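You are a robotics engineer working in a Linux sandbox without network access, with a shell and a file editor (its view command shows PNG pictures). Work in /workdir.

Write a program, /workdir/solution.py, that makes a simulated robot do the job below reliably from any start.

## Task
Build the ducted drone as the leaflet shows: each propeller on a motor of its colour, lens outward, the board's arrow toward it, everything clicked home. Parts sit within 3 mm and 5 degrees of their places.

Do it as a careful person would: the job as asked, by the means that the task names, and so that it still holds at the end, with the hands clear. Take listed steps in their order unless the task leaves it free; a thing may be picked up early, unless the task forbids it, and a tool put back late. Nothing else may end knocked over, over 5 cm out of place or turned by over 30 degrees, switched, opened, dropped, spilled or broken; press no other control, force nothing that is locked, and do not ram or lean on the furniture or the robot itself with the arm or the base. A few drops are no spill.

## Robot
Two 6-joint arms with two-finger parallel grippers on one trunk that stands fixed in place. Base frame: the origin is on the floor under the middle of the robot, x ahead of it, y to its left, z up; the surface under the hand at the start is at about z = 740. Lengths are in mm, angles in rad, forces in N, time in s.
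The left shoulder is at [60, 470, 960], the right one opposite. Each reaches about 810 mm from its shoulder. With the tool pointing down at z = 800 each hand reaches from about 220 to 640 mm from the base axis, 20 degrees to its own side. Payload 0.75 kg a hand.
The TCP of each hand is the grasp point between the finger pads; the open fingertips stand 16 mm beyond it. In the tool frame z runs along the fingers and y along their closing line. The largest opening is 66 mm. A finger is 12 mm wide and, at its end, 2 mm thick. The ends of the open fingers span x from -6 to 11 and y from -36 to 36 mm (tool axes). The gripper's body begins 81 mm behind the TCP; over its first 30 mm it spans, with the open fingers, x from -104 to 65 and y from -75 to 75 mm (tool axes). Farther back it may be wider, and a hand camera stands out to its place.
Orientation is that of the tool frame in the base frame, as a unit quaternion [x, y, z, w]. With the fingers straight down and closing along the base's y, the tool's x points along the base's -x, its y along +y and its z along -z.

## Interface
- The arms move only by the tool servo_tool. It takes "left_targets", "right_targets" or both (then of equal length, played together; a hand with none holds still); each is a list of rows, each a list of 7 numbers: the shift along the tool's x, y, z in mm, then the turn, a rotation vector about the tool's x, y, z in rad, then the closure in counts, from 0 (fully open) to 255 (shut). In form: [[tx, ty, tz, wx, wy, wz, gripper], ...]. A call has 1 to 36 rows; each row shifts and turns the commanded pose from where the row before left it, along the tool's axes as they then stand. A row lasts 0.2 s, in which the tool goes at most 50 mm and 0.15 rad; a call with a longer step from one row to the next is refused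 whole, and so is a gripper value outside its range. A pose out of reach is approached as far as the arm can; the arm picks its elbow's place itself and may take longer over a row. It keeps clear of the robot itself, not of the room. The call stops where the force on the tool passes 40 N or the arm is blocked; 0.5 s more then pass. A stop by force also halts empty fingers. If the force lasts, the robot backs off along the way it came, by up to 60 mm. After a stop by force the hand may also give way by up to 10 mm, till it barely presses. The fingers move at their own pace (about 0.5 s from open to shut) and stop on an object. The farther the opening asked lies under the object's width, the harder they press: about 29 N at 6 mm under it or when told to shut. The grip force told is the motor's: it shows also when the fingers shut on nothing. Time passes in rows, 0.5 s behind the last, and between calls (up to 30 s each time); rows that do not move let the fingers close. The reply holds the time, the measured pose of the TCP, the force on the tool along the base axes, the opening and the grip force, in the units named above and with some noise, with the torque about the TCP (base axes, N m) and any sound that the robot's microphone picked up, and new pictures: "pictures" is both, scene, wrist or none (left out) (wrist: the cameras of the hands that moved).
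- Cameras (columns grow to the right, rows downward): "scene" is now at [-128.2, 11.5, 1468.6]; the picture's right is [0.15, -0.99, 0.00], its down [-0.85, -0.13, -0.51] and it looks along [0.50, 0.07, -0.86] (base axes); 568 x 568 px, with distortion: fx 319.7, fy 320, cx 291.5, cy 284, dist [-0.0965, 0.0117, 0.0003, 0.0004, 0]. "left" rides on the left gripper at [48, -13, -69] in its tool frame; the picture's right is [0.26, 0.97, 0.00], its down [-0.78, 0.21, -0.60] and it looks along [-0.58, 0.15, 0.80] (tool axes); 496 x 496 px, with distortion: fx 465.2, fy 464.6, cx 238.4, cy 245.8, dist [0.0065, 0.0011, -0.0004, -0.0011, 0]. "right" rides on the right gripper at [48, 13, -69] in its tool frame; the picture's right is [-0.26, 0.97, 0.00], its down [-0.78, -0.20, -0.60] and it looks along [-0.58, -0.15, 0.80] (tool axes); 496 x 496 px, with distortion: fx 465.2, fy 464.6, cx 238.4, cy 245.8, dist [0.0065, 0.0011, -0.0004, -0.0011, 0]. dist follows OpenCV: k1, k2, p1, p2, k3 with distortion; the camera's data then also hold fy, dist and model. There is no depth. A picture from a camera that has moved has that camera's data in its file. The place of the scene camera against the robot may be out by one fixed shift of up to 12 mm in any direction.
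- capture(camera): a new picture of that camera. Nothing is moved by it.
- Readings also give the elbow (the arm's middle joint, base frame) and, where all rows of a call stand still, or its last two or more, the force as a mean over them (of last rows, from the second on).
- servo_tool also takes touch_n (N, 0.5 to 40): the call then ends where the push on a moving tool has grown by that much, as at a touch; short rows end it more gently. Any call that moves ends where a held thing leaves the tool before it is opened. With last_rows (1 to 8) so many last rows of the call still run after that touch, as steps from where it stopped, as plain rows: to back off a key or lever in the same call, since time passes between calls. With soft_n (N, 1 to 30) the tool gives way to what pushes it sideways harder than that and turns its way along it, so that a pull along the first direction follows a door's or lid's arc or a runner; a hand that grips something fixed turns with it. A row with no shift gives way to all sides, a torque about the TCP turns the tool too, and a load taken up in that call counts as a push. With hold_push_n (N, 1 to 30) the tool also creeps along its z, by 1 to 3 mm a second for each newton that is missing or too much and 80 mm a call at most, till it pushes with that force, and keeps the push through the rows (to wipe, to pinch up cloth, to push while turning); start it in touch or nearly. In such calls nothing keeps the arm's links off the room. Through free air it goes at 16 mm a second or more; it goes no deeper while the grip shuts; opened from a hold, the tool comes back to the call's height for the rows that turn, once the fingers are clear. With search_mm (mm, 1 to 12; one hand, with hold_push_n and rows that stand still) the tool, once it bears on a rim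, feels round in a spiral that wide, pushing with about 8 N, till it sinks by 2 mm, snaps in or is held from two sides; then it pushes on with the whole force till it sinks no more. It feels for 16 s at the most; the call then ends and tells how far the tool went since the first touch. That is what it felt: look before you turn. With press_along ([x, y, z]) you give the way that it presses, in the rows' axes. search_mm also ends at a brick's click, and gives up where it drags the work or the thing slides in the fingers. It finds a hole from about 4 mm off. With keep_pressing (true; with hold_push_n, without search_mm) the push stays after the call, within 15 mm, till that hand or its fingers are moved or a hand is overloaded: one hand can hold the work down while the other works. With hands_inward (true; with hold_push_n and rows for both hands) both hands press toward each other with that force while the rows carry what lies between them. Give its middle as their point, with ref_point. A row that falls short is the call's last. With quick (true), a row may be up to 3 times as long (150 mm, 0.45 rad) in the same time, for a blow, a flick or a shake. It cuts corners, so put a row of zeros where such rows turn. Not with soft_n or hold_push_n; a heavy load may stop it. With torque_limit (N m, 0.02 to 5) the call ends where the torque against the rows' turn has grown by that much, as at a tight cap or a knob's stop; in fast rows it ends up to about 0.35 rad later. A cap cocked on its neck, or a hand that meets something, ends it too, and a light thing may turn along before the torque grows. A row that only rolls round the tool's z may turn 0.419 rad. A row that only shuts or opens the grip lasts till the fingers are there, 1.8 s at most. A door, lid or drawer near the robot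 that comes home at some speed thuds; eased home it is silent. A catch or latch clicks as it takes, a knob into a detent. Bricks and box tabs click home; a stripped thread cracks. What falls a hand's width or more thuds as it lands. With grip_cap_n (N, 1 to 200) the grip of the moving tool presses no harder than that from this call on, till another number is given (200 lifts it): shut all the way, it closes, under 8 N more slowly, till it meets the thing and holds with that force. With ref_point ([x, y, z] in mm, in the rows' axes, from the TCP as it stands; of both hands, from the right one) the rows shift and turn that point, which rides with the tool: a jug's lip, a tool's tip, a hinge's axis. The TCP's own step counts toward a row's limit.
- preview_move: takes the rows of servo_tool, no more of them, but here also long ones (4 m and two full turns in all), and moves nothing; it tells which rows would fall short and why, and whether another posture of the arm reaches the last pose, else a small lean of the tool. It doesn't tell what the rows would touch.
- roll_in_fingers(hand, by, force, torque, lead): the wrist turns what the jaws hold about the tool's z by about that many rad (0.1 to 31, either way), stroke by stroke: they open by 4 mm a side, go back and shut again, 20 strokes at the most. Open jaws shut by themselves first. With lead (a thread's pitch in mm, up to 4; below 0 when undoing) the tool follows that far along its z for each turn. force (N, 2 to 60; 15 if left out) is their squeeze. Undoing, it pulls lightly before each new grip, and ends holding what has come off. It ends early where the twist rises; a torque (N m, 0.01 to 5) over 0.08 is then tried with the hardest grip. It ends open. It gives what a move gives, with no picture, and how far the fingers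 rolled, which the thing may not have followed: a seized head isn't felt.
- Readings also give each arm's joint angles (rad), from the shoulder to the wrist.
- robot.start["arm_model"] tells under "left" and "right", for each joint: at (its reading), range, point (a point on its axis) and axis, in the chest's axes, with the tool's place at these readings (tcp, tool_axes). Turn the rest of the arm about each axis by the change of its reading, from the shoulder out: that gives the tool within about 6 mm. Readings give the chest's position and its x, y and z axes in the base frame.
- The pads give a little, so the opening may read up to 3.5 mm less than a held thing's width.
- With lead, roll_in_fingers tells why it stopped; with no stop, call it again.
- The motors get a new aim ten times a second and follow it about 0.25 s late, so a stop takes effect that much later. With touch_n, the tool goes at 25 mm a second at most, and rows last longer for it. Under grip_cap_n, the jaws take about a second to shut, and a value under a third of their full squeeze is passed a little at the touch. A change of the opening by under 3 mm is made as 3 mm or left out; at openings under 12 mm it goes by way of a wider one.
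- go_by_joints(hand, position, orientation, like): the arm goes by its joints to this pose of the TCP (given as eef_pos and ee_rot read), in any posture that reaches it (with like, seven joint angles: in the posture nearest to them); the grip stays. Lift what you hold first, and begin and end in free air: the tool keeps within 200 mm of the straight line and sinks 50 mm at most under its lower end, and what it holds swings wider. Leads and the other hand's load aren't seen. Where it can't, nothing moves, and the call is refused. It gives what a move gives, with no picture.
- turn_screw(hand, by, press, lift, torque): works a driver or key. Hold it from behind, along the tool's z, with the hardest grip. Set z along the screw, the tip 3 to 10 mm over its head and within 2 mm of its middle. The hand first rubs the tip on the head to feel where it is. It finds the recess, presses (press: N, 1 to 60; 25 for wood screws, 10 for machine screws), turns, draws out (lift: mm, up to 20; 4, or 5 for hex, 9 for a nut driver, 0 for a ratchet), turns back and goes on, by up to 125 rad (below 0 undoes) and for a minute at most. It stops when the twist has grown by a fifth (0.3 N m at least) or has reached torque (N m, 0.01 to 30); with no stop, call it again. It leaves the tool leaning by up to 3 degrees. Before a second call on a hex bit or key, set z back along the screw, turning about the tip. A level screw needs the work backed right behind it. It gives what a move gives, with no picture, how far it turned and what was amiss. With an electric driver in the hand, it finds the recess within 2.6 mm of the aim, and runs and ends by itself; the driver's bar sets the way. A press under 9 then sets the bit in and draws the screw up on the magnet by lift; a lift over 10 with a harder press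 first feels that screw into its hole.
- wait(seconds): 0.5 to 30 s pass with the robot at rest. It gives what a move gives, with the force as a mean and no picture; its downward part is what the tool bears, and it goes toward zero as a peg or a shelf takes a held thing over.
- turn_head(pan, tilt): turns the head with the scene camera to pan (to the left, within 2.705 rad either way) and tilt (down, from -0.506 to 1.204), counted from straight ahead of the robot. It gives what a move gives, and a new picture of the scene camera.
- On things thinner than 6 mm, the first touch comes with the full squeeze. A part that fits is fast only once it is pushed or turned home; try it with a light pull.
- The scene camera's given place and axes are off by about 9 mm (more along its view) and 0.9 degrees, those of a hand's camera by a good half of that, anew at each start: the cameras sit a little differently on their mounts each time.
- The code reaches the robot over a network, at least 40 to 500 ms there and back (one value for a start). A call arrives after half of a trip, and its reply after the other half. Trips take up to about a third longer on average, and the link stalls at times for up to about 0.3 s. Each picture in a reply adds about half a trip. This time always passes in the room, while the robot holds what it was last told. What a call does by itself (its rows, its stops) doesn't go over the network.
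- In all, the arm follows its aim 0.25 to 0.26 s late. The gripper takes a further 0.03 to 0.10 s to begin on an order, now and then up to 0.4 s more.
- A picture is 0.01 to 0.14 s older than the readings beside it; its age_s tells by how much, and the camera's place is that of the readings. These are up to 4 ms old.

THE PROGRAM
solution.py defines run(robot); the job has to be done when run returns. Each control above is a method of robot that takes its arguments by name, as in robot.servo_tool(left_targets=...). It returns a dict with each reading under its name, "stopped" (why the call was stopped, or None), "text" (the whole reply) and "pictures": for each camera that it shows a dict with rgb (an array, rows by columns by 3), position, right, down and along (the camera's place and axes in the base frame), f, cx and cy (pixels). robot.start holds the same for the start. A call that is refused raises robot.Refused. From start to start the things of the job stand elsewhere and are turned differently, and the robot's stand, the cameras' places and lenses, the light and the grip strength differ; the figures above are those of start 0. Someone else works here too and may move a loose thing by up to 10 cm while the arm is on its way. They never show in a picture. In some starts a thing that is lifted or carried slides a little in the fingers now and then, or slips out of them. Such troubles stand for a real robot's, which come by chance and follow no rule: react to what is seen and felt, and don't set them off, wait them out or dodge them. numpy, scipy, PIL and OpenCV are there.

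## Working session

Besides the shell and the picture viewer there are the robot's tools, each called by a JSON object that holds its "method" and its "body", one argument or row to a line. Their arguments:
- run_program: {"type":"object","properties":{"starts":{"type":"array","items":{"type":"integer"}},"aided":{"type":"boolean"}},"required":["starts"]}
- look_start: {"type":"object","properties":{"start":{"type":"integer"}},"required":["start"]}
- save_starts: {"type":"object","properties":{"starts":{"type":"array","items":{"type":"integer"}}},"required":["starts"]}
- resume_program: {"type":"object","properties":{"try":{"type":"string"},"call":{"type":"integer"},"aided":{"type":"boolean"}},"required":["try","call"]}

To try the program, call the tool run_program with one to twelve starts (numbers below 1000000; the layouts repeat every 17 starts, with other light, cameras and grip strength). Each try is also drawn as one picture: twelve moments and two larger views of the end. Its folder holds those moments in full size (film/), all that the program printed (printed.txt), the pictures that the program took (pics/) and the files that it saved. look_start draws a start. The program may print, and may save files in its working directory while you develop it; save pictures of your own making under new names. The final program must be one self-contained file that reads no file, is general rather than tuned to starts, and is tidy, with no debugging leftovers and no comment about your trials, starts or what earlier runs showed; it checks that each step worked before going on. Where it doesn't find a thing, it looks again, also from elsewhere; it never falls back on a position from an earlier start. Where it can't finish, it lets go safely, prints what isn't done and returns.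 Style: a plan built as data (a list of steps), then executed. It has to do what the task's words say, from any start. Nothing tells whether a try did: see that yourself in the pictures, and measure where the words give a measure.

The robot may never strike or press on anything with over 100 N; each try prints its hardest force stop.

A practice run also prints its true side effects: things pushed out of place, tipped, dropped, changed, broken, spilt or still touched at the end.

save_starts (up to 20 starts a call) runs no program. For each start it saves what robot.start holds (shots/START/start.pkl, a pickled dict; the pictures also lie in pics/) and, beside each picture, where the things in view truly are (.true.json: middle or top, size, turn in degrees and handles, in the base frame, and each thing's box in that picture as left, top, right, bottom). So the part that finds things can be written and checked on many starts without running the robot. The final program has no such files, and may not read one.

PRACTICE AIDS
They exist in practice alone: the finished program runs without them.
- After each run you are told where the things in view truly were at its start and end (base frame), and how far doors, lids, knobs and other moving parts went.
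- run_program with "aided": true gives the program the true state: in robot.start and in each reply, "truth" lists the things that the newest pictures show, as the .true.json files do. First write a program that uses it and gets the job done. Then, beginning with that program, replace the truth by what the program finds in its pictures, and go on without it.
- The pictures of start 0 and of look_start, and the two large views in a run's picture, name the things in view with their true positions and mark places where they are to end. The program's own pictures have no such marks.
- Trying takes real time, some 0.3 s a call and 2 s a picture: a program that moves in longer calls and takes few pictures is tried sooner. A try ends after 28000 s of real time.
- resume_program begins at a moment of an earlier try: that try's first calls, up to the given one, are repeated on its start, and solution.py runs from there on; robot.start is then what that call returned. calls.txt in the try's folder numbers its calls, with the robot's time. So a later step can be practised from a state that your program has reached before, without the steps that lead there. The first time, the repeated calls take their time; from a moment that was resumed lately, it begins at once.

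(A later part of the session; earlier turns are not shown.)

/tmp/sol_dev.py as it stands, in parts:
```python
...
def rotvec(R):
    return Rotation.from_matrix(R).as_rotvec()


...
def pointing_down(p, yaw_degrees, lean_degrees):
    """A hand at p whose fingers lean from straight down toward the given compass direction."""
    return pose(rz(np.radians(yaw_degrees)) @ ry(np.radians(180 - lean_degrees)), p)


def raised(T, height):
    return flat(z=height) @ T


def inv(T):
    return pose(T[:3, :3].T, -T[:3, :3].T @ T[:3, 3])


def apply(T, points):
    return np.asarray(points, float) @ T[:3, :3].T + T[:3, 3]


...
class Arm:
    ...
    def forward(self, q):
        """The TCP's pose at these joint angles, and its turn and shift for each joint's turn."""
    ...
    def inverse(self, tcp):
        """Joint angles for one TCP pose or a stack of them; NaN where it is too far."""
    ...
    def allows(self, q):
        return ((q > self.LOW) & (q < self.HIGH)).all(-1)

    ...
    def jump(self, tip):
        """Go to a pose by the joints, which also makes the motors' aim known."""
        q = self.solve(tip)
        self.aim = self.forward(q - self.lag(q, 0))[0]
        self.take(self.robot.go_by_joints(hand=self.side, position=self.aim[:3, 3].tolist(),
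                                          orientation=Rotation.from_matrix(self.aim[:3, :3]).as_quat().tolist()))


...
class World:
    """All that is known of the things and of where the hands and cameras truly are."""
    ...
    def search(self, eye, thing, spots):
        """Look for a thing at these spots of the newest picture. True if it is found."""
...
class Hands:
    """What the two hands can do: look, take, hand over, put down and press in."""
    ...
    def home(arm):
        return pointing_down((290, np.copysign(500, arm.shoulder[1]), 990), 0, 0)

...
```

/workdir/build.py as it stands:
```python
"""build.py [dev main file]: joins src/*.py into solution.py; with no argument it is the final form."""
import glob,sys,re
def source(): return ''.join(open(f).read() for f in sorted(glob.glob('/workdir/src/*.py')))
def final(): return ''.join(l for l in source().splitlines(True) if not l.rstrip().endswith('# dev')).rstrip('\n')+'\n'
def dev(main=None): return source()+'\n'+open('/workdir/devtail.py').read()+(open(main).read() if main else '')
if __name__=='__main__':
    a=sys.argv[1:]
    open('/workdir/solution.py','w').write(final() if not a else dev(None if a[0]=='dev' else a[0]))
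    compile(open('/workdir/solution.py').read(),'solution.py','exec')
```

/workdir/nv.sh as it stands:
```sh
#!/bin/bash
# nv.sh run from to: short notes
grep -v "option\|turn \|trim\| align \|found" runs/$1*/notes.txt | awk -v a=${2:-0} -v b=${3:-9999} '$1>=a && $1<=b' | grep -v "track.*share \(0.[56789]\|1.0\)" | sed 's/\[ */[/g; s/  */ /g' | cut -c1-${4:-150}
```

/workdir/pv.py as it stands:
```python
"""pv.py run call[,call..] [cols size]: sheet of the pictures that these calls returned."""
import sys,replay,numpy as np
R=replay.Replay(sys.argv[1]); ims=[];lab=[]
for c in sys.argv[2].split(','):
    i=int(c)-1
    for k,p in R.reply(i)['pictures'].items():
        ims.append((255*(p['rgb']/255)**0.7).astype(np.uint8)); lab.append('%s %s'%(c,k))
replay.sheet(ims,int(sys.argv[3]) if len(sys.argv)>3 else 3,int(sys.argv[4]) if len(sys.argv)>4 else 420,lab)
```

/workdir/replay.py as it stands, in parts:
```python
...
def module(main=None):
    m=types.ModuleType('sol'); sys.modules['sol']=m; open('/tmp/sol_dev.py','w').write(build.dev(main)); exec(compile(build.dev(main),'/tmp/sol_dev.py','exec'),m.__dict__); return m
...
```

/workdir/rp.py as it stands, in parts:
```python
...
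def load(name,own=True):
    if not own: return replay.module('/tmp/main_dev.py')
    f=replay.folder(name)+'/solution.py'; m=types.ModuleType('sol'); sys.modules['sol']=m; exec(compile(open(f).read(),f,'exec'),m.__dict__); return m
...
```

{"method": "run_program", "body": {
  "starts": [1,3,7,8,13,16]
}}

```text
start 1: the program ran to its end; ended at 953 s after 319 calls; force stops 0; side effects: none; picture: runs/012_start1/film.png
truly, at the start (base frame, mm): ducted drone chassis middle [432.0, 104.0, 753.0], turned -92.0 degrees; flight board middle [416.0, -102.0, 756.0], turned -98.0 degrees; duct middle [335.0, 424.0, 757.0], turned -92.0 degrees; small green propeller middle [300.0, -95.0, 758.0], turned -98.0 degrees; duct middle [446.0, 413.0, 757.0], turned 167.0 degrees; small pink propeller middle [347.0, -102.0, 758.0], turned -98.0 degrees; duct middle [335.0, 286.0, 757.0], turned 173.0 degrees; small pink propeller middle [285.0, -198.0, 758.0], turned -98.0 degrees; duct middle [448.0, 301.0, 757.0], turned -92.0 degrees; small green propeller middle [333.0, -205.0, 758.0], turned -98.0 degrees; nose camera middle [410.0, -188.0, 758.0], turned 128.0 degrees; tail antenna middle [388.0, -32.0, 748.0], turned 101.0 degrees; canopy middle [481.0, -162.0, 758.0], turned -6.0 degrees; clip-in battery middle [499.0, -244.0, 757.0], turned 88.0 degrees; small parts tray middle [403.0, -163.0, 749.0], turned -98.0 degrees; duct tray middle [392.0, 363.0, 745.0], turned -92.0 degrees
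truly, at the end (base frame, mm): ducted drone chassis middle [306.0, 78.0, 753.0], turned -92.0 degrees; duct middle [335.0, 424.0, 757.0], turned -92.0 degrees; small green propeller middle [299.0, -96.0, 758.0], turned -98.0 degrees; duct middle [446.0, 413.0, 757.0], turned 167.0 degrees; small pink propeller middle [256.0, 15.0, 764.0], turned -110.0 degrees; duct middle [335.0, 286.0, 757.0], turned 173.0 degrees; small pink propeller middle [285.0, -199.0, 758.0], turned -98.0 degrees; duct middle [448.0, 301.0, 757.0], turned -92.0 degrees; small green propeller middle [261.0, 172.0, 748.0], turned -137.0 degrees; nose camera middle [245.0, 80.0, 760.0], turned -92.0 degrees; tail antenna middle [362.0, 75.0, 775.0], turned 36.0 degrees; canopy middle [306.0, 77.0, 760.0], turned -92.0 degrees; clip-in battery middle [499.0, -244.0, 757.0], turned 88.0 degrees; duct tray middle [392.0, 363.0, 745.0], turned -92.0 degrees; small parts tray middle [404.0, -163.0, 749.0], turned -98.0 degrees
183 Setback on the way to fit green propeller 1: the green propeller 1 is not where it was
214 Setback on the way to fit green propeller 1: the green propeller 1 is nowhere to be seen
249 Setback on the way to fit green propeller 1: the green propeller 1 is nowhere to be seen
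284 Setback on the way to fit green propeller 1: the green propeller 1 is nowhere to be seen
318 Setback on the way to fit green propeller 1: the green propeller 1 is nowhere to be seen
Not done: fit green propeller 1; fit green propeller 2; fit pink propeller 2; fit duct 1; fit duct 2; fit duct 3; fit duct 4; fit the battery

start 3: the program ran to its end; ended at 790 s after 331 calls; force stops 0; side effects: none; picture: runs/012_start3/film.png
truly, at the start (base frame, mm): ducted drone chassis middle [553.0, 49.0, 753.0], turned 21.0 degrees; flight board middle [485.0, -157.0, 756.0], turned -79.0 degrees; duct middle [436.0, 411.0, 757.0], turned -95.0 degrees; small green propeller middle [373.0, -187.0, 758.0], turned -79.0 degrees; duct middle [553.0, 400.0, 757.0], turned -95.0 degrees; small pink propeller middle [420.0, -179.0, 758.0], turned -79.0 degrees; duct middle [438.0, 286.0, 757.0], turned -100.0 degrees; small pink propeller middle [392.0, -290.0, 758.0], turned -79.0 degrees; duct middle [542.0, 282.0, 757.0], turned -95.0 degrees; small green propeller middle [439.0, -281.0, 758.0], turned -79.0 degrees; nose camera middle [527.0, -118.0, 758.0], turned 107.0 degrees; tail antenna middle [469.0, -111.0, 754.0], turned 51.0 degrees; canopy middle [566.0, -155.0, 758.0], turned -79.0 degrees; clip-in battery middle [612.0, -266.0, 757.0], turned -125.0 degrees; small parts tray middle [493.0, -218.0, 749.0], turned -79.0 degrees; duct tray middle [489.0, 347.0, 745.0], turned -95.0 degrees
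truly, at the end (base frame, mm): ducted drone chassis middle [382.0, -13.0, 753.0], turned 19.0 degrees; duct middle [337.0, -78.0, 759.0], turned 170.0 degrees; small green propeller middle [428.0, 52.0, 764.0], turned -115.0 degrees; duct middle [458.0, -36.0, 759.0], turned -110.0 degrees; small pink propeller middle [458.0, -36.0, 764.0], turned -147.0 degrees; duct middle [307.0, 11.0, 759.0], turned -144.0 degrees; small pink propeller middle [307.0, 11.0, 764.0], turned -118.0 degrees; duct middle [428.0, 52.0, 759.0], turned -133.0 degrees; small green propeller middle [337.0, -78.0, 764.0], turned -130.0 degrees; nose camera middle [402.0, -70.0, 760.0], turned 19.0 degrees; tail antenna middle [364.0, 40.0, 775.0], turned 124.0 degrees; canopy middle [382.0, -13.0, 760.0], turned 19.0 degrees; clip-in battery middle [382.0, -13.0, 778.0], turned 19.0 degrees; duct tray middle [489.0, 347.0, 745.0], turned -95.0 degrees; small parts tray middle [491.0, -219.0, 749.0], turned -79.0 degrees
The drone is built.

start 7: the program ran to its end; ended at 847 s after 351 calls; force stops 0; side effects: none; picture: runs/012_start7/film.png
truly, at the start (base frame, mm): ducted drone chassis middle [537.0, 36.0, 753.0], turned 180.0 degrees; flight board middle [496.0, -164.0, 756.0], turned -95.0 degrees; duct middle [428.0, 390.0, 757.0], turned 172.0 degrees; small green propeller middle [380.0, -164.0, 758.0], turned -95.0 degrees; duct middle [548.0, 373.0, 757.0], turned -100.0 degrees; small pink propeller middle [427.0, -168.0, 758.0], turned -95.0 degrees; duct middle [445.0, 255.0, 757.0], turned -92.0 degrees; small pink propeller middle [370.0, -268.0, 758.0], turned -95.0 degrees; duct middle [563.0, 251.0, 757.0], turned -92.0 degrees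; small green propeller middle [418.0, -272.0, 758.0], turned -95.0 degrees; nose camera middle [486.0, -230.0, 758.0], turned -95.0 degrees; tail antenna middle [482.0, -92.0, 748.0], turned -81.0 degrees; canopy middle [574.0, -150.0, 758.0], turned 90.0 degrees; clip-in battery middle [671.0, -134.0, 752.0], turned -15.0 degrees; small parts tray middle [487.0, -226.0, 749.0], turned -95.0 degrees; duct tray middle [505.0, 312.0, 745.0], turned -92.0 degrees
truly, at the end (base frame, mm): ducted drone chassis middle [409.0, 24.0, 753.0], turned -178.0 degrees; duct middle [347.0, -26.0, 759.0], turned 101.0 degrees; small green propeller middle [347.0, -26.0, 764.0], turned -117.0 degrees; duct middle [343.0, 68.0, 759.0], turned -155.0 degrees; small pink propeller middle [343.0, 68.0, 764.0], turned -119.0 degrees; duct middle [475.0, -20.0, 759.0], turned -73.0 degrees; small pink propeller middle [475.0, -20.0, 764.0], turned -134.0 degrees; duct middle [471.0, 74.0, 759.0], turned -80.0 degrees; small green propeller middle [471.0, 74.0, 764.0], turned -133.0 degrees; nose camera middle [406.0, 85.0, 760.0], turned -178.0 degrees; tail antenna middle [411.0, -32.0, 775.0], turned -83.0 degrees; canopy middle [409.0, 24.0, 760.0], turned -177.0 degrees; clip-in battery middle [409.0, 24.0, 778.0], turned 2.0 degrees; duct tray middle [505.0, 312.0, 745.0], turned -92.0 degrees; small parts tray middle [486.0, -225.0, 749.0], turned -95.0 degrees
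13 Setback on the way to slide the chassis within easy reach: the chassis is not where it was
The drone is built.

start 8: the program ran to its end; ended at 912 s after 506 calls; force stops 0; side effects: none; picture: runs/012_start8/film.png
truly, at the start (base frame, mm): ducted drone chassis middle [516.0, 8.0, 753.0], turned -17.0 degrees; flight board middle [454.0, -200.0, 756.0], turned -90.0 degrees; duct middle [361.0, 354.0, 757.0], turned 97.0 degrees; small green propeller middle [338.0, -210.0, 758.0], turned -90.0 degrees; duct middle [497.0, 366.0, 757.0], turned -86.0 degrees; small pink propeller middle [386.0, -210.0, 758.0], turned -90.0 degrees; duct middle [388.0, 240.0, 757.0], turned -86.0 degrees; small pink propeller middle [338.0, -314.0, 758.0], turned -90.0 degrees; duct middle [506.0, 249.0, 757.0], turned -86.0 degrees; small green propeller middle [386.0, -314.0, 758.0], turned -90.0 degrees; nose camera middle [295.0, -353.0, 754.0], turned 99.0 degrees; tail antenna middle [363.0, -388.0, 748.0], turned -94.0 degrees; canopy middle [666.0, -198.0, 753.0], turned 151.0 degrees; clip-in battery middle [522.0, -317.0, 757.0], turned -68.0 degrees; small parts tray middle [450.0, -262.0, 749.0], turned -90.0 degrees; duct tray middle [443.0, 303.0, 745.0], turned -86.0 degrees
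truly, at the end (base frame, mm): ducted drone chassis middle [336.0, -15.0, 753.0], turned -18.0 degrees; duct middle [361.0, 354.0, 757.0], turned 97.0 degrees; small green propeller middle [338.0, -210.0, 758.0], turned -90.0 degrees; duct middle [497.0, 366.0, 757.0], turned -86.0 degrees; small pink propeller middle [386.0, -210.0, 758.0], turned -90.0 degrees; duct middle [388.0, 240.0, 757.0], turned -86.0 degrees; small pink propeller middle [338.0, -314.0, 758.0], turned -90.0 degrees; duct middle [506.0, 249.0, 757.0], turned -86.0 degrees; small green propeller middle [386.0, -314.0, 758.0], turned -90.0 degrees; nose camera middle [318.0, -73.0, 760.0], turned -17.0 degrees; tail antenna middle [363.0, -388.0, 748.0], turned -94.0 degrees; canopy middle [337.0, -15.0, 760.0], turned 162.0 degrees; clip-in battery middle [522.0, -317.0, 757.0], turned -68.0 degrees; duct tray middle [443.0, 303.0, 745.0], turned -86.0 degrees; small parts tray middle [450.0, -262.0, 749.0], turned -90.0 degrees
36 Setback on the way to fit the flight board: the chassis is not where it was
201 Setback on the way to fit the canopy: the canopy does not go into its seat
210 Setback on the way to fit the canopy: the hand cannot take the canopy to its seat as it holds it
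343 Setback on the way to fit the canopy: the canopy does not go into its seat
397 Setback on the way to fit the antenna: the fingers did not close on the antenna as they should
424 Setback on the way to fit the antenna: the fingers did not close on the antenna as they should
451 Setback on the way to fit the antenna: the fingers did not close on the antenna as they should
478 Setback on the way to fit the antenna: the fingers did not close on the antenna as they should
505 Setback on the way to fit the antenna: the fingers did not close on the antenna as they should
Not done: fit the antenna; fit pink propeller 1; fit green propeller 1; fit green propeller 2; fit pink propeller 2; fit duct 1; fit duct 2; fit duct 3; fit duct 4; fit the battery

start 13: the program ran to its end; ended at 491 s after 254 calls; force stops 0; side effects: none; picture: runs/012_start13/film.png
truly, at the start (base frame, mm): ducted drone chassis middle [532.0, 47.0, 753.0], turned 16.0 degrees; flight board middle [454.0, -150.0, 756.0], turned -90.0 degrees; duct middle [378.0, 394.0, 757.0], turned -87.0 degrees; small green propeller middle [338.0, -160.0, 758.0], turned -90.0 degrees; duct middle [496.0, 400.0, 757.0], turned -87.0 degrees; small pink propeller middle [386.0, -160.0, 758.0], turned -90.0 degrees; duct middle [384.0, 276.0, 757.0], turned -87.0 degrees; small pink propeller middle [338.0, -264.0, 758.0], turned -90.0 degrees; duct middle [502.0, 282.0, 757.0], turned -87.0 degrees; small green propeller middle [386.0, -264.0, 758.0], turned -90.0 degrees; nose camera middle [468.0, -219.0, 758.0], turned -110.0 degrees; tail antenna middle [293.0, -111.0, 748.0], turned 175.0 degrees; canopy middle [534.0, -164.0, 758.0], turned -90.0 degrees; clip-in battery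 middle [713.0, -215.0, 752.0], turned 16.0 degrees; small parts tray middle [450.0, -212.0, 749.0], turned -90.0 degrees; duct tray middle [440.0, 338.0, 745.0], turned -87.0 degrees
truly, at the end (base frame, mm): ducted drone chassis middle [342.0, 21.0, 753.0], turned 2.0 degrees; duct middle [378.0, 394.0, 757.0], turned -87.0 degrees; small green propeller middle [338.0, -160.0, 758.0], turned -90.0 degrees; duct middle [496.0, 400.0, 757.0], turned -87.0 degrees; small pink propeller middle [386.0, -160.0, 758.0], turned -90.0 degrees; duct middle [384.0, 276.0, 757.0], turned -87.0 degrees; small pink propeller middle [338.0, -264.0, 758.0], turned -90.0 degrees; duct middle [502.0, 282.0, 757.0], turned -87.0 degrees; small green propeller middle [386.0, -264.0, 758.0], turned -90.0 degrees; nose camera middle [344.0, -39.0, 760.0], turned 2.0 degrees; tail antenna middle [293.0, -111.0, 748.0], turned 175.0 degrees; canopy middle [342.0, 21.0, 760.0], turned 2.0 degrees; clip-in battery middle [713.0, -215.0, 752.0], turned 16.0 degrees; duct tray middle [440.0, 338.0, 745.0], turned -87.0 degrees; small parts tray middle [450.0, -212.0, 749.0], turned -90.0 degrees
41 Setback on the way to fit the flight board: the hand cannot take the flight board to its seat as it holds it
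145 Setback on the way to fit the antenna: the fingers did not close on the antenna as they should
172 Setback on the way to fit the antenna: the fingers did not close on the antenna as they should
199 Setback on the way to fit the antenna: the fingers did not close on the antenna as they should
226 Setback on the way to fit the antenna: the fingers did not close on the antenna as they should
253 Setback on the way to fit the antenna: the fingers did not close on the antenna as they should
Not done: fit the antenna; fit pink propeller 1; fit green propeller 1; fit green propeller 2; fit pink propeller 2; fit duct 1; fit duct 2; fit duct 3; fit duct 4; fit the battery

start 16: the program ran to its end; ended at 908 s after 313 calls; force stops 0; side effects: none; picture: runs/012_start16/film.png
truly, at the start (base frame, mm): ducted drone chassis middle [455.0, 94.0, 753.0], turned -98.0 degrees; flight board middle [404.0, -100.0, 756.0], turned -90.0 degrees; duct middle [317.0, 435.0, 757.0], turned 81.0 degrees; small green propeller middle [288.0, -110.0, 758.0], turned -90.0 degrees; duct middle [450.0, 419.0, 757.0], turned -88.0 degrees; small pink propeller middle [336.0, -110.0, 758.0], turned -90.0 degrees; duct middle [336.0, 297.0, 757.0], turned -88.0 degrees; small pink propeller middle [288.0, -214.0, 758.0], turned -90.0 degrees; duct middle [454.0, 301.0, 757.0], turned -88.0 degrees; small green propeller middle [336.0, -214.0, 758.0], turned -90.0 degrees; nose camera middle [241.0, -288.0, 753.0], turned 7.0 degrees; tail antenna middle [455.0, -158.0, 753.0], turned -47.0 degrees; canopy middle [484.0, -114.0, 758.0], turned -90.0 degrees; clip-in battery middle [609.0, -136.0, 752.0], turned -8.0 degrees; duct tray middle [393.0, 358.0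, 745.0], turned -88.0 degrees; small parts tray middle [400.0, -162.0, 749.0], turned -90.0 degrees
truly, at the end (base frame, mm): ducted drone chassis middle [311.0, 80.0, 753.0], turned -82.0 degrees; duct middle [317.0, 435.0, 757.0], turned 81.0 degrees; small green propeller middle [290.0, -110.0, 758.0], turned -90.0 degrees; duct middle [450.0, 419.0, 757.0], turned -88.0 degrees; small pink propeller middle [273.0, 9.0, 764.0], turned -128.0 degrees; duct middle [336.0, 297.0, 757.0], turned -88.0 degrees; small pink propeller middle [290.0, -214.0, 758.0], turned -90.0 degrees; duct middle [454.0, 301.0, 757.0], turned -88.0 degrees; small green propeller middle [256.0, 160.0, 751.0], turned -163.0 degrees; nose camera middle [251.0, 71.0, 760.0], turned -82.0 degrees; tail antenna middle [366.0, 87.0, 775.0], turned -33.0 degrees; canopy middle [311.0, 79.0, 760.0], turned -82.0 degrees; clip-in battery middle [609.0, -136.0, 752.0], turned -8.0 degrees; duct tray middle [393.0, 358.0, 745.0], turned -88.0 degrees; small parts tray middle [401.0, -162.0, 749.0], turned -90.0 degrees
53 Setback on the way to fit the nose camera: the right arm was stopped: stopped in row 3 (right hand): the held thing left the tool; the commanded pose is now the measured one
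175 Setback on the way to fit green propeller 1: the green propeller 1 is not where it was
207 Setback on the way to fit green propeller 1: the green propeller 1 is nowhere to be seen
242 Setback on the way to fit green propeller 1: the green propeller 1 is nowhere to be seen
277 Setback on the way to fit green propeller 1: the green propeller 1 is nowhere to be seen
312 Setback on the way to fit green propeller 1: the green propeller 1 is nowhere to be seen
Not done: fit green propeller 1; fit green propeller 2; fit pink propeller 2; fit duct 1; fit duct 2; fit duct 3; fit duct 4; fit the battery
```

```bash
cd /workdir; ./nv.sh 012_start1/ 160 184 140 2>/dev/null; sed -i 's#runs/$1\*/notes.txt#runs/$1/notes.txt#' nv.sh;  ./nv.sh 012_start1 160 184 140; echo; ./nv.sh 012_start16 150 176 140; echo; ./nv.sh 012_start13 116 146 140; grep trim runs/012_start13/notes.txt | awk '$1>=120 && $1<=146' | sed 's/\[ */[/g; s/  */ /g' | cut -c1-170 | head -8
```

```text
167 grip green propeller 1 gap 8.70 off [0.07 0.03 -0.69 -1.06 -1.09 0.01]
170 went to 35.00 [0. 0.4 -0.68 -0.72 -3.84 31.5 ] [0.1 0.3 1.8]
171 went to 15.00 [-0.38 -0.72 -0.34 2.32 -1.6 14.03] [0.5 0.7 0.6]
174 went to 4.00 [-0.09 -0.1 -0.14 -0.15 0.54 4.46] [0.3 1.2 1.8]
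175 went to 0.00 [-0.24 -0.07 -0.03 0.77 -0.05 1.54] [-4. -9.6 2.3]
176 pressed 11 [262.46 145.17 765.19] [-2.6 -7.1 1.7] 8.70
177 pressed 17 [262.55 145.23 765.21] [-1.4 -3.9 2. ] 8.70
178 pressed 23 [262.56 145.19 764.93] [-1.9 -1.5 1.9] 8.70
183 track left green propeller 1 share 0.07 hits 11 odd 12.5 blur 10/3 [-0.26 0.43 -0.87 -4.94 -5.76 -2.74] (261.2 166.7 801.3) yaw 73.6 til
183 track left green propeller 1 share 0.14 hits 20 odd 13.7 blur 17/5 [-0.2 1.97 -2.94 -13.38 -3. -1.98] (256.9 158.9 801.5) yaw 76.2 tilt 
183 track left green propeller 1 share 0.23 hits 36 odd 6.2 blur 56/33 [0.07 -10.22 15.45 -0.7 -15.47 -11.72] (255.3 179.0 803.7) yaw 54.1 t
183 SETBACK the green propeller 1 is not where it was 

152 grip green propeller 1 gap 8.60 off [0.02 -0.2 -0.45 -0.27 -1.58 0.63]
155 went to 35.00 [-0.93 0.27 -1.11 0.96 -2.97 32.4 ] [0.8 1.8 2.2]
156 went to 15.00 [-1.95 -1.04 -0.44 3.16 -2.86 11.46] [1.3 4. 1.3]
165 went to 4.00 [-1.92 0.07 -0.68 -0.93 -0.29 4.52] [0.4 -1.2 2.6]
166 went to 0.00 [-0.09 -0.89 0.25 2.21 -0.54 3.84] [-3.4 -10.3 3.6]
167 went to 0.00 [-0.4 -0.66 0.01 1.69 -0.95 3.61] [-4.4 -10.1 4.7]
168 pressed 11 [254.44 136.44 764.73] [0.9 7.1 6.7] 8.60
169 pressed 17 [254.34 136.34 764.45] [1.1 8. 6.9] 8.60
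170 pressed 23 [254.37 136.42 764.33] [1.5 6.4 7.9] 8.60
175 track left green propeller 1 share 0.05 hits 6 odd 3.6 blur 10/3 [-0.12 -0.03 0.53 -2.99 -2.68 -1.25] (255.4 149.1 782.5) yaw 67.5 tilt 
175 track left green propeller 1 share 0.03 hits 5 odd 6.6 blur 18/5 [-0.01 -0.6 1.34 3.24 -8.24 -4.24] (254.2 157.8 781.9) yaw 66.5 tilt 3.
175 track left green propeller 1 share 0.12 hits 10 odd 7.0 blur 56/33 [0.37 9.25 -12.88 13.07 -19.16 -12.02] (249.4 173.7 782.3) yaw 83.8 t
175 SETBACK the green propeller 1 is not where it was 

116 went to 8.00 [0.24 -0.08 0.11 0.49 -0.49 9.94] [-6.5 -9.3 0.4]
117 went to 0.00 [0.38 0.5 0.04 -1.99 0.95 6.7 ] [0.1 -0.2 1.5]
118 went to 0.00 [0.16 0.32 -0.01 -1.21 0.73 4.68] [-0.1 0.5 10.8]
119 went to 0.00 [0.12 0.35 0.13 -1.03 0.64 4.58] [-3.4 -6.3 9.9]
120 pressed 11 [348.67 17.61 758.43] [3.7 5.7 15. ] 37.00
121 TEXT heard: snap
121 pressed 17 [348.32 17.13 757.23] [1.4 4.2 16.6] 37.00
124 checked [-0.25 0.56 0.06 -0.14 -0.1 0.47]
124 STEP fit the antenna time 286
124 taking antenna 1.16 right
145 grip antenna gap 0.00 off [-1.11 -3.77 -3.39 -10.44 -24.6 -37.66]
145 SETBACK the fingers did not close on the antenna as they should 
127 trim [-1.12 -0.3 -0.45 -1.66 -2.43 -13.85] way [-1 1 -1 -1 -1 1] ask [0. 30.9 0. -6.6 -11.7 10.2] got [-0.7 2.1 0.4 1.6 -1.9 -0. ]
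128 trim [-1.09 -0.44 -0.4 -1.41 -2.04 -12.69] way [0 1 0 -1 -1 1] ask [0. 28.4 0. -7.4 -11.3 9.5] got [-0.2 -0.4 0.6 1.4 -0.4 -1. ]
129 trim [-1.09 -0.5 -0.38 -1.22 -1.84 -12.6 ] way [0 1 0 -1 -1 1] ask [0. 28.3 0. -8.9 -11.7 10.1] got [-0.3 0.4 -0.8 1.7 0.5 -0.3]
130 trim [-1.09 -0.55 -0.29 -1.21 -1.8 -12.49] way [0 1 0 -1 -1 1] ask [0. 28.1 0. -8.9 -11.8 9.3] got [-0.3 -0.2 0. -3.6 -4.8 -6.6]
131 trim [-1.06 -0.55 -0.88 -1.52 -2.86 -12.57] way [0 1 0 -1 -1 1] ask [0. 28.1 0. -4.8 -7.7 12.4] got [-0.6 -0. 1.8 -2.9 -3. 3. ]
133 trim [-2.1 -0.19 -1.36 -2.63 -7.28 -41.15] way [1 1 -1 -1 -1 1] ask [0. 102.7 0. -51.2 -40.4 62.6] got [-0.8 -0.4 -2.4 3.6 -17. -37.3]
134 trim [-1.83 -0.74 -3.4 -1.85 -10.92 -40.66] way [0 1 0 -1 -1 1] ask [0. 103. 0. -49.4 -23.5 80.7] got [-1.1 -0.2 -3.1 9.7 -2.1 -23. ]
135 trim [-1.48 -1.11 -4.05 -1.37 -11.49 -40.69] way [0 1 0 -1 -1 1] ask [0. 103.6 0. -51.7 -20.5 89.8] got [-0.2 0.3 -0.8 4.1 0.1 -7.1]
```

```bash
cd /workdir; cat > calls.py <<'E'
"""calls.py run from to: short listing of calls"""
import replay,sys,numpy as np
from scipy.spatial.transform import Rotation as Ro
np.set_printoptions(precision=2,suppress=True,linewidth=200)
import pickle
D=pickle.load(open('runs/%s/log.pkl'%sys.argv[1],'rb'))['calls']
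for i in range(int(sys.argv[2]),int(sys.argv[3])+1):
    n,k,r=D[i-1]
    if isinstance(r,str): print(i,n,r); continue
    s='left' if 'left_targets' in k else 'right' if 'right_targets' in k else k.get('hand')
    if not s: print(i,n,k); continue
    rows=np.array(k.get(s+'_targets',[[0]*7])); z=Ro.from_quat(r[s+'_ee_rot']).as_matrix()[:,2]
    print(i,s[0],len(rows),'g',int(rows[-1,6]),r[s+'_eef_pos'],'dir %.0f/%.0f'%(np.degrees(np.arctan2(z[1],z[0])),np.degrees(np.arccos(-z[2]))),'q',np.array(r[s+'_joint angles'])[[0,1,3,4,5,6]],'F',r[s+'_ft_force'],r[s+'_grip_width'],r['stopped'] or '')
    if len(sys.argv)>4: print('    ',[l for l in r['text'].splitlines() if not l.startswith(('time','left_','right_','chest','head'))])
E
python calls.py 012_start13 125 128 v; python calls.py 012_start13 132 133;  python calls.py 012_start8 377 379; python calls.py 012_start1 174 183; python pv.py 012_start1 174,175,181,183 4 380; cp v/m.png v/m2.png; python pv.py 012_start16 165,167,173,175 4 380;  python -c "
import cv2,numpy as np
cv2.imwrite('v/m.png',np.vstack([cv2.imread('v/m2.png'),cv2.imread('v/m.png')]))"
```

```text
125 r 22 g 0 [289.5, -123.1, 824.1] dir -8/32 q [ 1.24  0.42  1.96 -0.8   0.82  0.38] F [0.6, 0.5, 3.0] 66.0 
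     ["right joints allow a turn about the tool's z of: [2.618, -3.316]"]
126 r 6 g 0 [290.6, -124.2, 798.0] dir -9/32 q [ 1.24  0.48  1.97 -0.85  0.78  0.44] F [1.4, -0.5, 3.3] 66.0 
     ["right hand out of reach, approached as far as the arm can: row 4 (row 4: the arm would meet the robot's body; short by 7.0 mm and 0.0 rad)", "right joints allow a turn about the tool's z of: [0.0, 0.0]"]
127 r 3 g 185 [290.3, -124.5, 796.9] dir -9/32 q [ 1.24  0.48  1.97 -0.84  0.78  0.44] F [1.9, 1.9, 3.0] 18.0 
     ["right joints allow a turn about the tool's z of: [2.618, 0.0]"]
128 r 3 g 185 [290.2, -124.6, 796.8] dir -9/32 q [ 1.24  0.48  1.97 -0.84  0.78  0.44] F [3.9, 2.2, 3.6] 18.0 
     ["right joints allow a turn about the tool's z of: [2.618, 0.0]"]
132 r 10 g 185 [291.5, -120.8, 797.6] dir -7/33 q [ 1.24  0.48  1.97 -0.87  0.76  0.46] F [1.6, -2.6, 2.7] 18.0 
133 r 3 g 185 [290.9, -117.0, 797.3] dir -5/32 q [ 1.24  0.48  1.97 -0.87  0.75  0.43] F [0.8, -0.9, 2.7] 18.0 
377 r 23 g 0 [369.5, -392.0, 834.4] dir 88/3 q [0.21 0.15 2.21 0.08 0.77 0.21] F [1.6, 0.4, 3.1] 66.0 
378 r 7 g 0 [368.1, -392.8, 796.6] dir 87/4 q [0.2  0.26 2.24 0.13 0.63 0.15] F [2.2, 0.8, 3.1] 66.0 
379 r 3 g 185 [368.8, -392.0, 796.7] dir 87/5 q [0.19 0.26 2.24 0.14 0.63 0.14] F [0.0, 0.2, 1.1] 17.8 
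174 r 5 g 255 [252.0, 138.7, 780.5] dir 72/31 q [ 1.26  0.91  1.18 -0.    0.51 -0.09] F [0.3, 1.2, 1.8] 8.7 
175 r 5 g 255 [253.1, 139.7, 777.8] dir 72/31 q [ 1.26  0.92  1.17 -0.    0.51 -0.09] F [-4.0, -9.6, 2.3] 8.7 
176 r 5 g 255 [253.3, 139.9, 777.9] dir 72/31 q [ 1.26  0.92  1.17 -0.    0.51 -0.09] F [-2.6, -7.1, 1.7] 8.7 
177 r 5 g 255 [253.4, 140.0, 777.9] dir 72/31 q [ 1.26  0.92  1.17 -0.    0.51 -0.09] F [-1.4, -3.9, 2.0] 8.7 
178 r 5 g 255 [253.4, 139.9, 777.7] dir 72/31 q [ 1.26  0.92  1.17 -0.    0.51 -0.09] F [-1.9, -1.5, 1.9] 8.7 
179 r 2 g 255 [258.9, 159.4, 818.4] dir 73/37 q [ 1.26  0.88  1.14  0.01  0.48 -0.07] F [0.3, 0.0, -3.2] 8.7 
180 r 3 g 171 [259.8, 161.5, 821.0] dir 73/38 q [ 1.26  0.87  1.14  0.01  0.47 -0.07] F [0.3, 2.3, -3.3] 21.7 
181 r 8 g 171 [267.9, 174.5, 914.1] dir 72/46 q [ 1.26  0.74  1.13 -0.    0.47 -0.03] F [1.5, 4.8, -3.6] 21.7 
182 r 24 g 171 [280.4, -512.7, 972.1] dir 81/3 q [-0.24 -0.4   2.27  0.05  1.28 -0.26] F [6.4, -0.7, 0.1] 21.7 
183 l 15 g 0 [268.8, 156.4, 873.7] dir 78/6 q [ 1.02  0.27  1.87 -0.08  1.08  0.08] F [-3.4, 6.2, 0.6] 65.5 Traceback (most recent call last):
  File "/workdir/pv.py", line 3, in <module>
    R=replay.Replay(sys.argv[1]); ims=[];lab=[]
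  File "/workdir/replay.py", line 11, in __init__
    s.dir=folder(name); D=pickle.load(open(s.dir+'/log.pkl','rb')); s.start,s.calls,s.i,s.stop=D['start'],D['calls'],0,stop
          ~~~~~~^^^^^^
  File "/workdir/replay.py", line 5, in folder
    f=glob.glob('runs/%s*'%name); assert len(f)==1,f; return f[0]
                                         ^^^^^^^^^
AssertionError: ['runs/012_start13', 'runs/012_start1', 'runs/012_start16']
Traceback (most recent call last):
  File "<string>", line 3, in <module>
    cv2.imwrite('v/m.png',np.vstack([cv2.imread('v/m2.png'),cv2.imread('v/m.png')]))
                          ~~~~~~~~~^^^^^^^^^^^^^^^^^^^^^^^^^^^^^^^^^^^^^^^^^^^^^^^^
ValueError: all the input array dimensions except for the concatenation axis must match exactly, but along dimension 1, the array at index 0 has size 1200 and the array at index 1 has size 1520
```

```bash
cd /workdir; sed -i "s#f=glob.glob('runs/%s\*'%name);#f=glob.glob('runs/%s'%name) or glob.glob('runs/%s*'%name);#" replay.py; python calls.py 012_start8 378 378 v; python - <<'E'
import pickle,glob,re,collections
for f in sorted(glob.glob('runs/01[12]*/log.pkl')):
    D=pickle.load(open(f,'rb'))['calls']; o=[]
    for i,(n,k,r) in enumerate(D):
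        if isinstance(r,dict) and 'out of reach' in r['text']: o.append((i+1,re.search(r'\((row.*?); short by ([\d.]+)',r['text']).groups()))
    print(f[5:-8],len(o),[(i,a[0].split(': ')[1][-18:],a[1]) for i,a in o[:5]])
r=[c for c in pickle.load(open('runs/012_start13/log.pkl','rb'))['calls']][125][2]
print({k:v for k,v in r.items() if not k.startswith(('left_','right_','chest','text','pictures'))})
E
cat > m_probe.py <<'E'
def run(robot):
    w = World(robot); rng = np.random.default_rng(1); out = []
    for arm in w.arms: arm.jump(Hands.home(arm))
    t0 = time.time()
    while len(out) < 1500:
        arm = w.right if rng.random() < 0.85 else w.left; sg = -1 if arm is w.right else 1
        p = (rng.uniform(200, 400), -sg * rng.uniform(-650, 220), 750)
        tip = pointing_down(p, rng.uniform(0, 360), rng.uniform(-25, 42)); tcp = tip @ inv(arm.TIP); top = raised(tcp, 130)
        if not (arm.allows(arm.inverse(tcp)) and arm.allows(arm.inverse(top))): continue
        q0, q1 = arm.inverse(arm.aim), arm.inverse(top); here = arm.aim; rows = []
        for T in [arm.forward(q0 + (q1 - q0) * s)[0] for s in (0.2, 0.4, 0.6, 0.8, 1)] + [tcp]:
            d = inv(here) @ T; rows.append([*map(float, d[:3, 3]), *map(float, rotvec(d[:3, :3])), 0]); here = T
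        try: rep = robot.preview_move(**{arm.side + '_targets': rows})
        except robot.Refused as e: rep = dict(text='REFUSED ' + str(e))
        out.append((arm.side, tcp, rep['text']))
    print(time.time() - t0, rep.keys())
    pickle.dump(out, open('probe.pkl', 'wb'))
E
python build.py m_probe.py
```

```text
378 r 7 g 0 [368.1, -392.8, 796.6] dir 87/4 q [0.2  0.26 2.24 0.13 0.63 0.15] F [2.2, 0.8, 3.1] 66.0 
     ["right joints allow a turn about the tool's z of: [2.793, -3.142]"]
011_start0 0 []
011_start15 1 [(75, "t the robot's body", '3.0')]
011_start7 0 []
012_start1 3 [(176, "t the robot's body", '8.0'), (177, "t the robot's body", '4.0'), (178, "t the robot's body", '4.0')]
012_start13 2 [(126, "t the robot's body", '7.0'), (132, "t the robot's body", '4.0')]
012_start16 7 [(39, "t the robot's body", '4.0'), (168, "t the robot's body", '7.0'), (169, "t the robot's body", '4.0'), (170, "t the robot's body", '4.0'), (182, "t the robot's body", '5.0')]
012_start3 0 []
012_start7 0 []
012_start8 2 [(10, "t the robot's body", '3.0'), (72, "t the robot's body", '3.0')]
{'stopped': None, 'time': 292.9, 'right hand out of reach, approached as far as the arm can': "row 4 (row 4: the arm would meet the robot's body; short by 7.0 mm and 0.0 rad)", "right joints allow a turn about the tool's z of": [0.0, 0.0], 'head pan, tilt': [0.0, 0.949]}
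```

{"method": "run_program", "body": {
  "starts": [8]
}}

```text
start 8: the program ran to its end; ended at 91 s after 1502 calls; force stops 0; side effects: none; picture: runs/013_start8/film.png
truly, at the start (base frame, mm): ducted drone chassis middle [516.0, 8.0, 753.0], turned -17.0 degrees; flight board middle [454.0, -200.0, 756.0], turned -90.0 degrees; duct middle [361.0, 354.0, 757.0], turned 97.0 degrees; small green propeller middle [338.0, -210.0, 758.0], turned -90.0 degrees; duct middle [497.0, 366.0, 757.0], turned -86.0 degrees; small pink propeller middle [386.0, -210.0, 758.0], turned -90.0 degrees; duct middle [388.0, 240.0, 757.0], turned -86.0 degrees; small pink propeller middle [338.0, -314.0, 758.0], turned -90.0 degrees; duct middle [506.0, 249.0, 757.0], turned -86.0 degrees; small green propeller middle [386.0, -314.0, 758.0], turned -90.0 degrees; nose camera middle [295.0, -353.0, 754.0], turned 99.0 degrees; tail antenna middle [363.0, -388.0, 748.0], turned -94.0 degrees; canopy middle [666.0, -198.0, 753.0], turned 151.0 degrees; clip-in battery middle [522.0, -317.0, 757.0], turned -68.0 degrees; small parts tray middle [450.0, -262.0, 749.0], turned -90.0 degrees; duct tray middle [443.0, 303.0, 745.0], turned -86.0 degrees
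truly, at the end (base frame, mm): ducted drone chassis middle [516.0, 8.0, 753.0], turned -17.0 degrees; flight board middle [454.0, -200.0, 756.0], turned -90.0 degrees; duct middle [361.0, 354.0, 757.0], turned 97.0 degrees; small green propeller middle [338.0, -210.0, 758.0], turned -90.0 degrees; duct middle [497.0, 366.0, 757.0], turned -86.0 degrees; small pink propeller middle [386.0, -210.0, 758.0], turned -90.0 degrees; duct middle [388.0, 240.0, 757.0], turned -86.0 degrees; small pink propeller middle [338.0, -314.0, 758.0], turned -90.0 degrees; duct middle [506.0, 249.0, 757.0], turned -86.0 degrees; small green propeller middle [386.0, -314.0, 758.0], turned -90.0 degrees; nose camera middle [295.0, -353.0, 754.0], turned 99.0 degrees; tail antenna middle [363.0, -388.0, 748.0], turned -94.0 degrees; canopy middle [666.0, -198.0, 753.0], turned 151.0 degrees; clip-in battery middle [522.0, -317.0, 757.0], turned -68.0 degrees; duct tray middle [443.0, 303.0, 745.0], turned -86.0 degrees; small parts tray middle [450.0, -262.0, 749.0], turned -90.0 degrees
178.9311773777008 dict_keys(['stopped', 'text', 'every row is in reach', 'pictures'])
```

```bash
cd /workdir; python - <<'E'
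import pickle,re,collections,numpy as np
P=pickle.load(open('runs/013_start8/probe.pkl','rb'))
c=collections.Counter(re.sub(r'[\d.]+','#',t) for _,_,t in P)
for k,v in c.most_common(12): print(v,k[:330].replace('\n',' | '))
print([t for _,_,t in P if 'body' in t][:3])
E
./nv.sh 012_start8 376 397 150; grep trim runs/012_start8/notes.txt | awk '$1>=376 && $1<=397' | sed 's/\[ */[/g; s/  */ /g' | cut -c1-170 | head -7; python calls.py 012_start8 384 385 v
```

```text
1212 every row is in reach
77 right hand would fall short: row # (row #: the arm would meet the robot's body; short by # mm and # rad; no clear posture reaches the last pose from here)
55 right hand would fall short: row # (row #: the arm would meet the robot's body; short by # mm and # rad; no clear posture reaches the last pose from here; it does with the tool turned by [-#, #, #] rad about the base axes)
50 right hand would fall short: row # (row #: the arm would meet the robot's body; short by # mm and # rad; no clear posture reaches the last pose from here; it does with the tool turned by [-#, #, -#] rad about the base axes)
31 right hand would fall short: row # (row #: the arm would meet the robot's body; short by # mm and # rad; no clear posture reaches the last pose from here; it does with the tool turned by [#, #, #] rad about the base axes)
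20 right hand would fall short: row # (row #: the arm would meet the robot's body; short by # mm and # rad; no clear posture reaches the last pose from here; it does with the tool turned by [#, #, -#] rad about the base axes)
14 left hand would fall short: row # (row #: the arm would meet the robot's body; short by # mm and # rad; no clear posture reaches the last pose from here; it does with the tool turned by [-#, #, -#] rad about the base axes)
13 left hand would fall short: row # (row #: the arm would meet the robot's body; short by # mm and # rad; no clear posture reaches the last pose from here)
13 left hand would fall short: row # (row #: the arm would meet the robot's body; short by # mm and # rad; no clear posture reaches the last pose from here; it does with the tool turned by [-#, #, #] rad about the base axes)
5 right hand would fall short: row # (row #: the arm would meet the robot's body; short by # mm and # rad; another posture of the arm reaches the last pose)
5 left hand would fall short: row # (row #: the arm would meet the robot's body; short by # mm and # rad; no clear posture reaches the last pose from here; it does with the tool turned by [#, #, -#] rad about the base axes)
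2 left hand would fall short: row # (row #: the arm would meet the robot's body; short by # mm and # rad; no clear posture reaches the last pose from here; it does with the tool turned by [#, #, #] rad about the base axes)
["right hand would fall short: row 6 (row 6: the arm would meet the robot's body; short by 51.0 mm and 0.0 rad; no clear posture reaches the last pose from here; it does with the tool turned by [-0.122, 0.227, -0.017] rad about the base axes)", "right hand would fall short: row 6 (row 6: the arm would meet the robot's body; short by 54.0 mm and 0.0 rad; no clear posture reaches the last pose from here)", "right hand would fall short: row 6 (row 6: the arm would meet the robot's body; short by 66.0 mm and 0.0 rad; no clear posture reaches the last pose from here; it does with the tool turned by [-0.087, 0.489, -0.14] rad about the base axes)"]
376 checked [-0. -0.22 -0.03 -0.38 0.1 0.23]
376 STEP fit the antenna time 732
376 taking antenna 0.54 right
397 grip antenna gap 0.00 off [2.37 -0.05 0.01 -0.15 0.23 -8.22]
397 SETBACK the fingers did not close on the antenna as they should 
379 trim [1.04 -0.47 -0. 3.82 2.36 -7.92] way [-1 1 1 1 -1 -1] ask [0. 21.4 0. 14.7 -35.5 -7.4] got [-3.9 0.2 -0. 17.6 -2.9 -13.2]
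380 trim [0.42 -0.4 0.28 3.24 1.13 -7.99] way [0 1 0 1 -1 -1] ask [0. 21.7 0. 7.3 -32.4 -7. ] got [1.4 0.2 0.1 0.4 -0. 0.2]
381 trim [0.42 -0.42 0.23 3.43 0.67 -7.91] way [0 1 0 1 -1 -1] ask [0. 21.4 0. 4. -32.8 -5.1] got [1.2 0.3 0.4 -0.4 -0.1 1.9]
382 trim [0.44 -0.46 0.25 3.74 0.39 -7.74] way [0 1 0 1 -1 -1] ask [0. 20.8 0. 1.8 -33.5 -4.3] got [0.8 -0.2 -0.2 0. 0.9 1.8]
383 trim [0.44 -0.49 0.3 3.85 0.14 -7.84] way [0 1 0 1 -1 -1] ask [0. 21.1 0. 0. -34. -4.1] got [0. 0. 0. 0. 0. 0.]
385 trim [1.71 -0.37 -0.25 2.86 0.19 -10.44] way [-1 1 -1 1 -1 -1] ask [-2.7 32.7 0. 14.1 -42.7 -8.8] got [-3.4 3.1 -1.3 6.6 -15.4 -6.4]
386 trim [1.47 0.4 -0.01 -0.75 0.17 -9.72] way [-1 1 0 1 -1 -1] ask [0. 30.4 0. 9.4 -25.4 -6.1] got [0. -0.2 -0.1 -0.2 0. 0.8]
384 r 9 g 185 [369.4, -391.2, 771.1] dir 85/6 q [0.19 0.33 2.25 0.18 0.54 0.09] F [-4.5, -1.0, 3.1] 17.8 
     ["right joints allow a turn about the tool's z of: [2.967, -3.142]"]
385 r 3 g 185 [372.7, -391.5, 770.5] dir 78/6 q [0.19 0.34 2.25 0.19 0.53 0.09] F [-3.1, 0.3, 2.2] 17.8 
     ["right joints allow a turn about the tool's z of: [2.967, -3.142]"]
```

```bash
cd /workdir; cat > body.py <<'E'
import pickle,re,numpy as np,replay,cv2
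S=replay.module()
class R: start=pickle.load(open('shots/8/start.pkl','rb'))
W=S.World(R); A=W.right
P=pickle.load(open('runs/013_start8/probe.pkl','rb')); M=np.diag([1,-1,1,1.])
free,edge,early=[],[],[]
for side,tcp,t in P:
    T=tcp if side=='right' else M@tcp@M
    m=re.search(r'row (\d+): the arm would.*?short by ([\d.]+)',t)
    if not m: free.append(T)
    elif m[1]=='6': edge.append(S.raised(T,float(m[2])))
    else: early.append(T)
free,edge,early=map(np.array,(free,edge,early))
if __name__=='__main__':
    print(len(free),len(edge),len(early))
    img=np.full((1000,1500,3),255,np.uint8)
    for k,back in enumerate((0,110,200)):
        for L,col in (free,(200,200,200)),(edge,None),(early,(0,0,0)):
            for T in L:
                p=S.apply(T,(0,0,-back)); c=col or tuple(int(v) for v in cv2.applyColorMap(np.uint8([[np.clip((T[2,3]-760)*2.2,0,255)]]),cv2.COLORMAP_JET)[0,0])
                q=(int(k*500+p[0]),int(280-p[1])); cv2.circle(img,q,3,c,-1)
                if col is None and k==1: d=T[:2,0]*14; cv2.line(img,q,(int(q[0]+d[0]),int(q[1]-d[1])),c,1)
        cv2.circle(img,(k*500+60,750),8,(0,0,255),2)
        for x in (100,200,300): cv2.line(img,(k*500+x,0),(k*500+x,1000),(220,180,180),1)
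    cv2.imwrite('v/m.png',img)
E
python body.py
```

```text
1212 288 0
```

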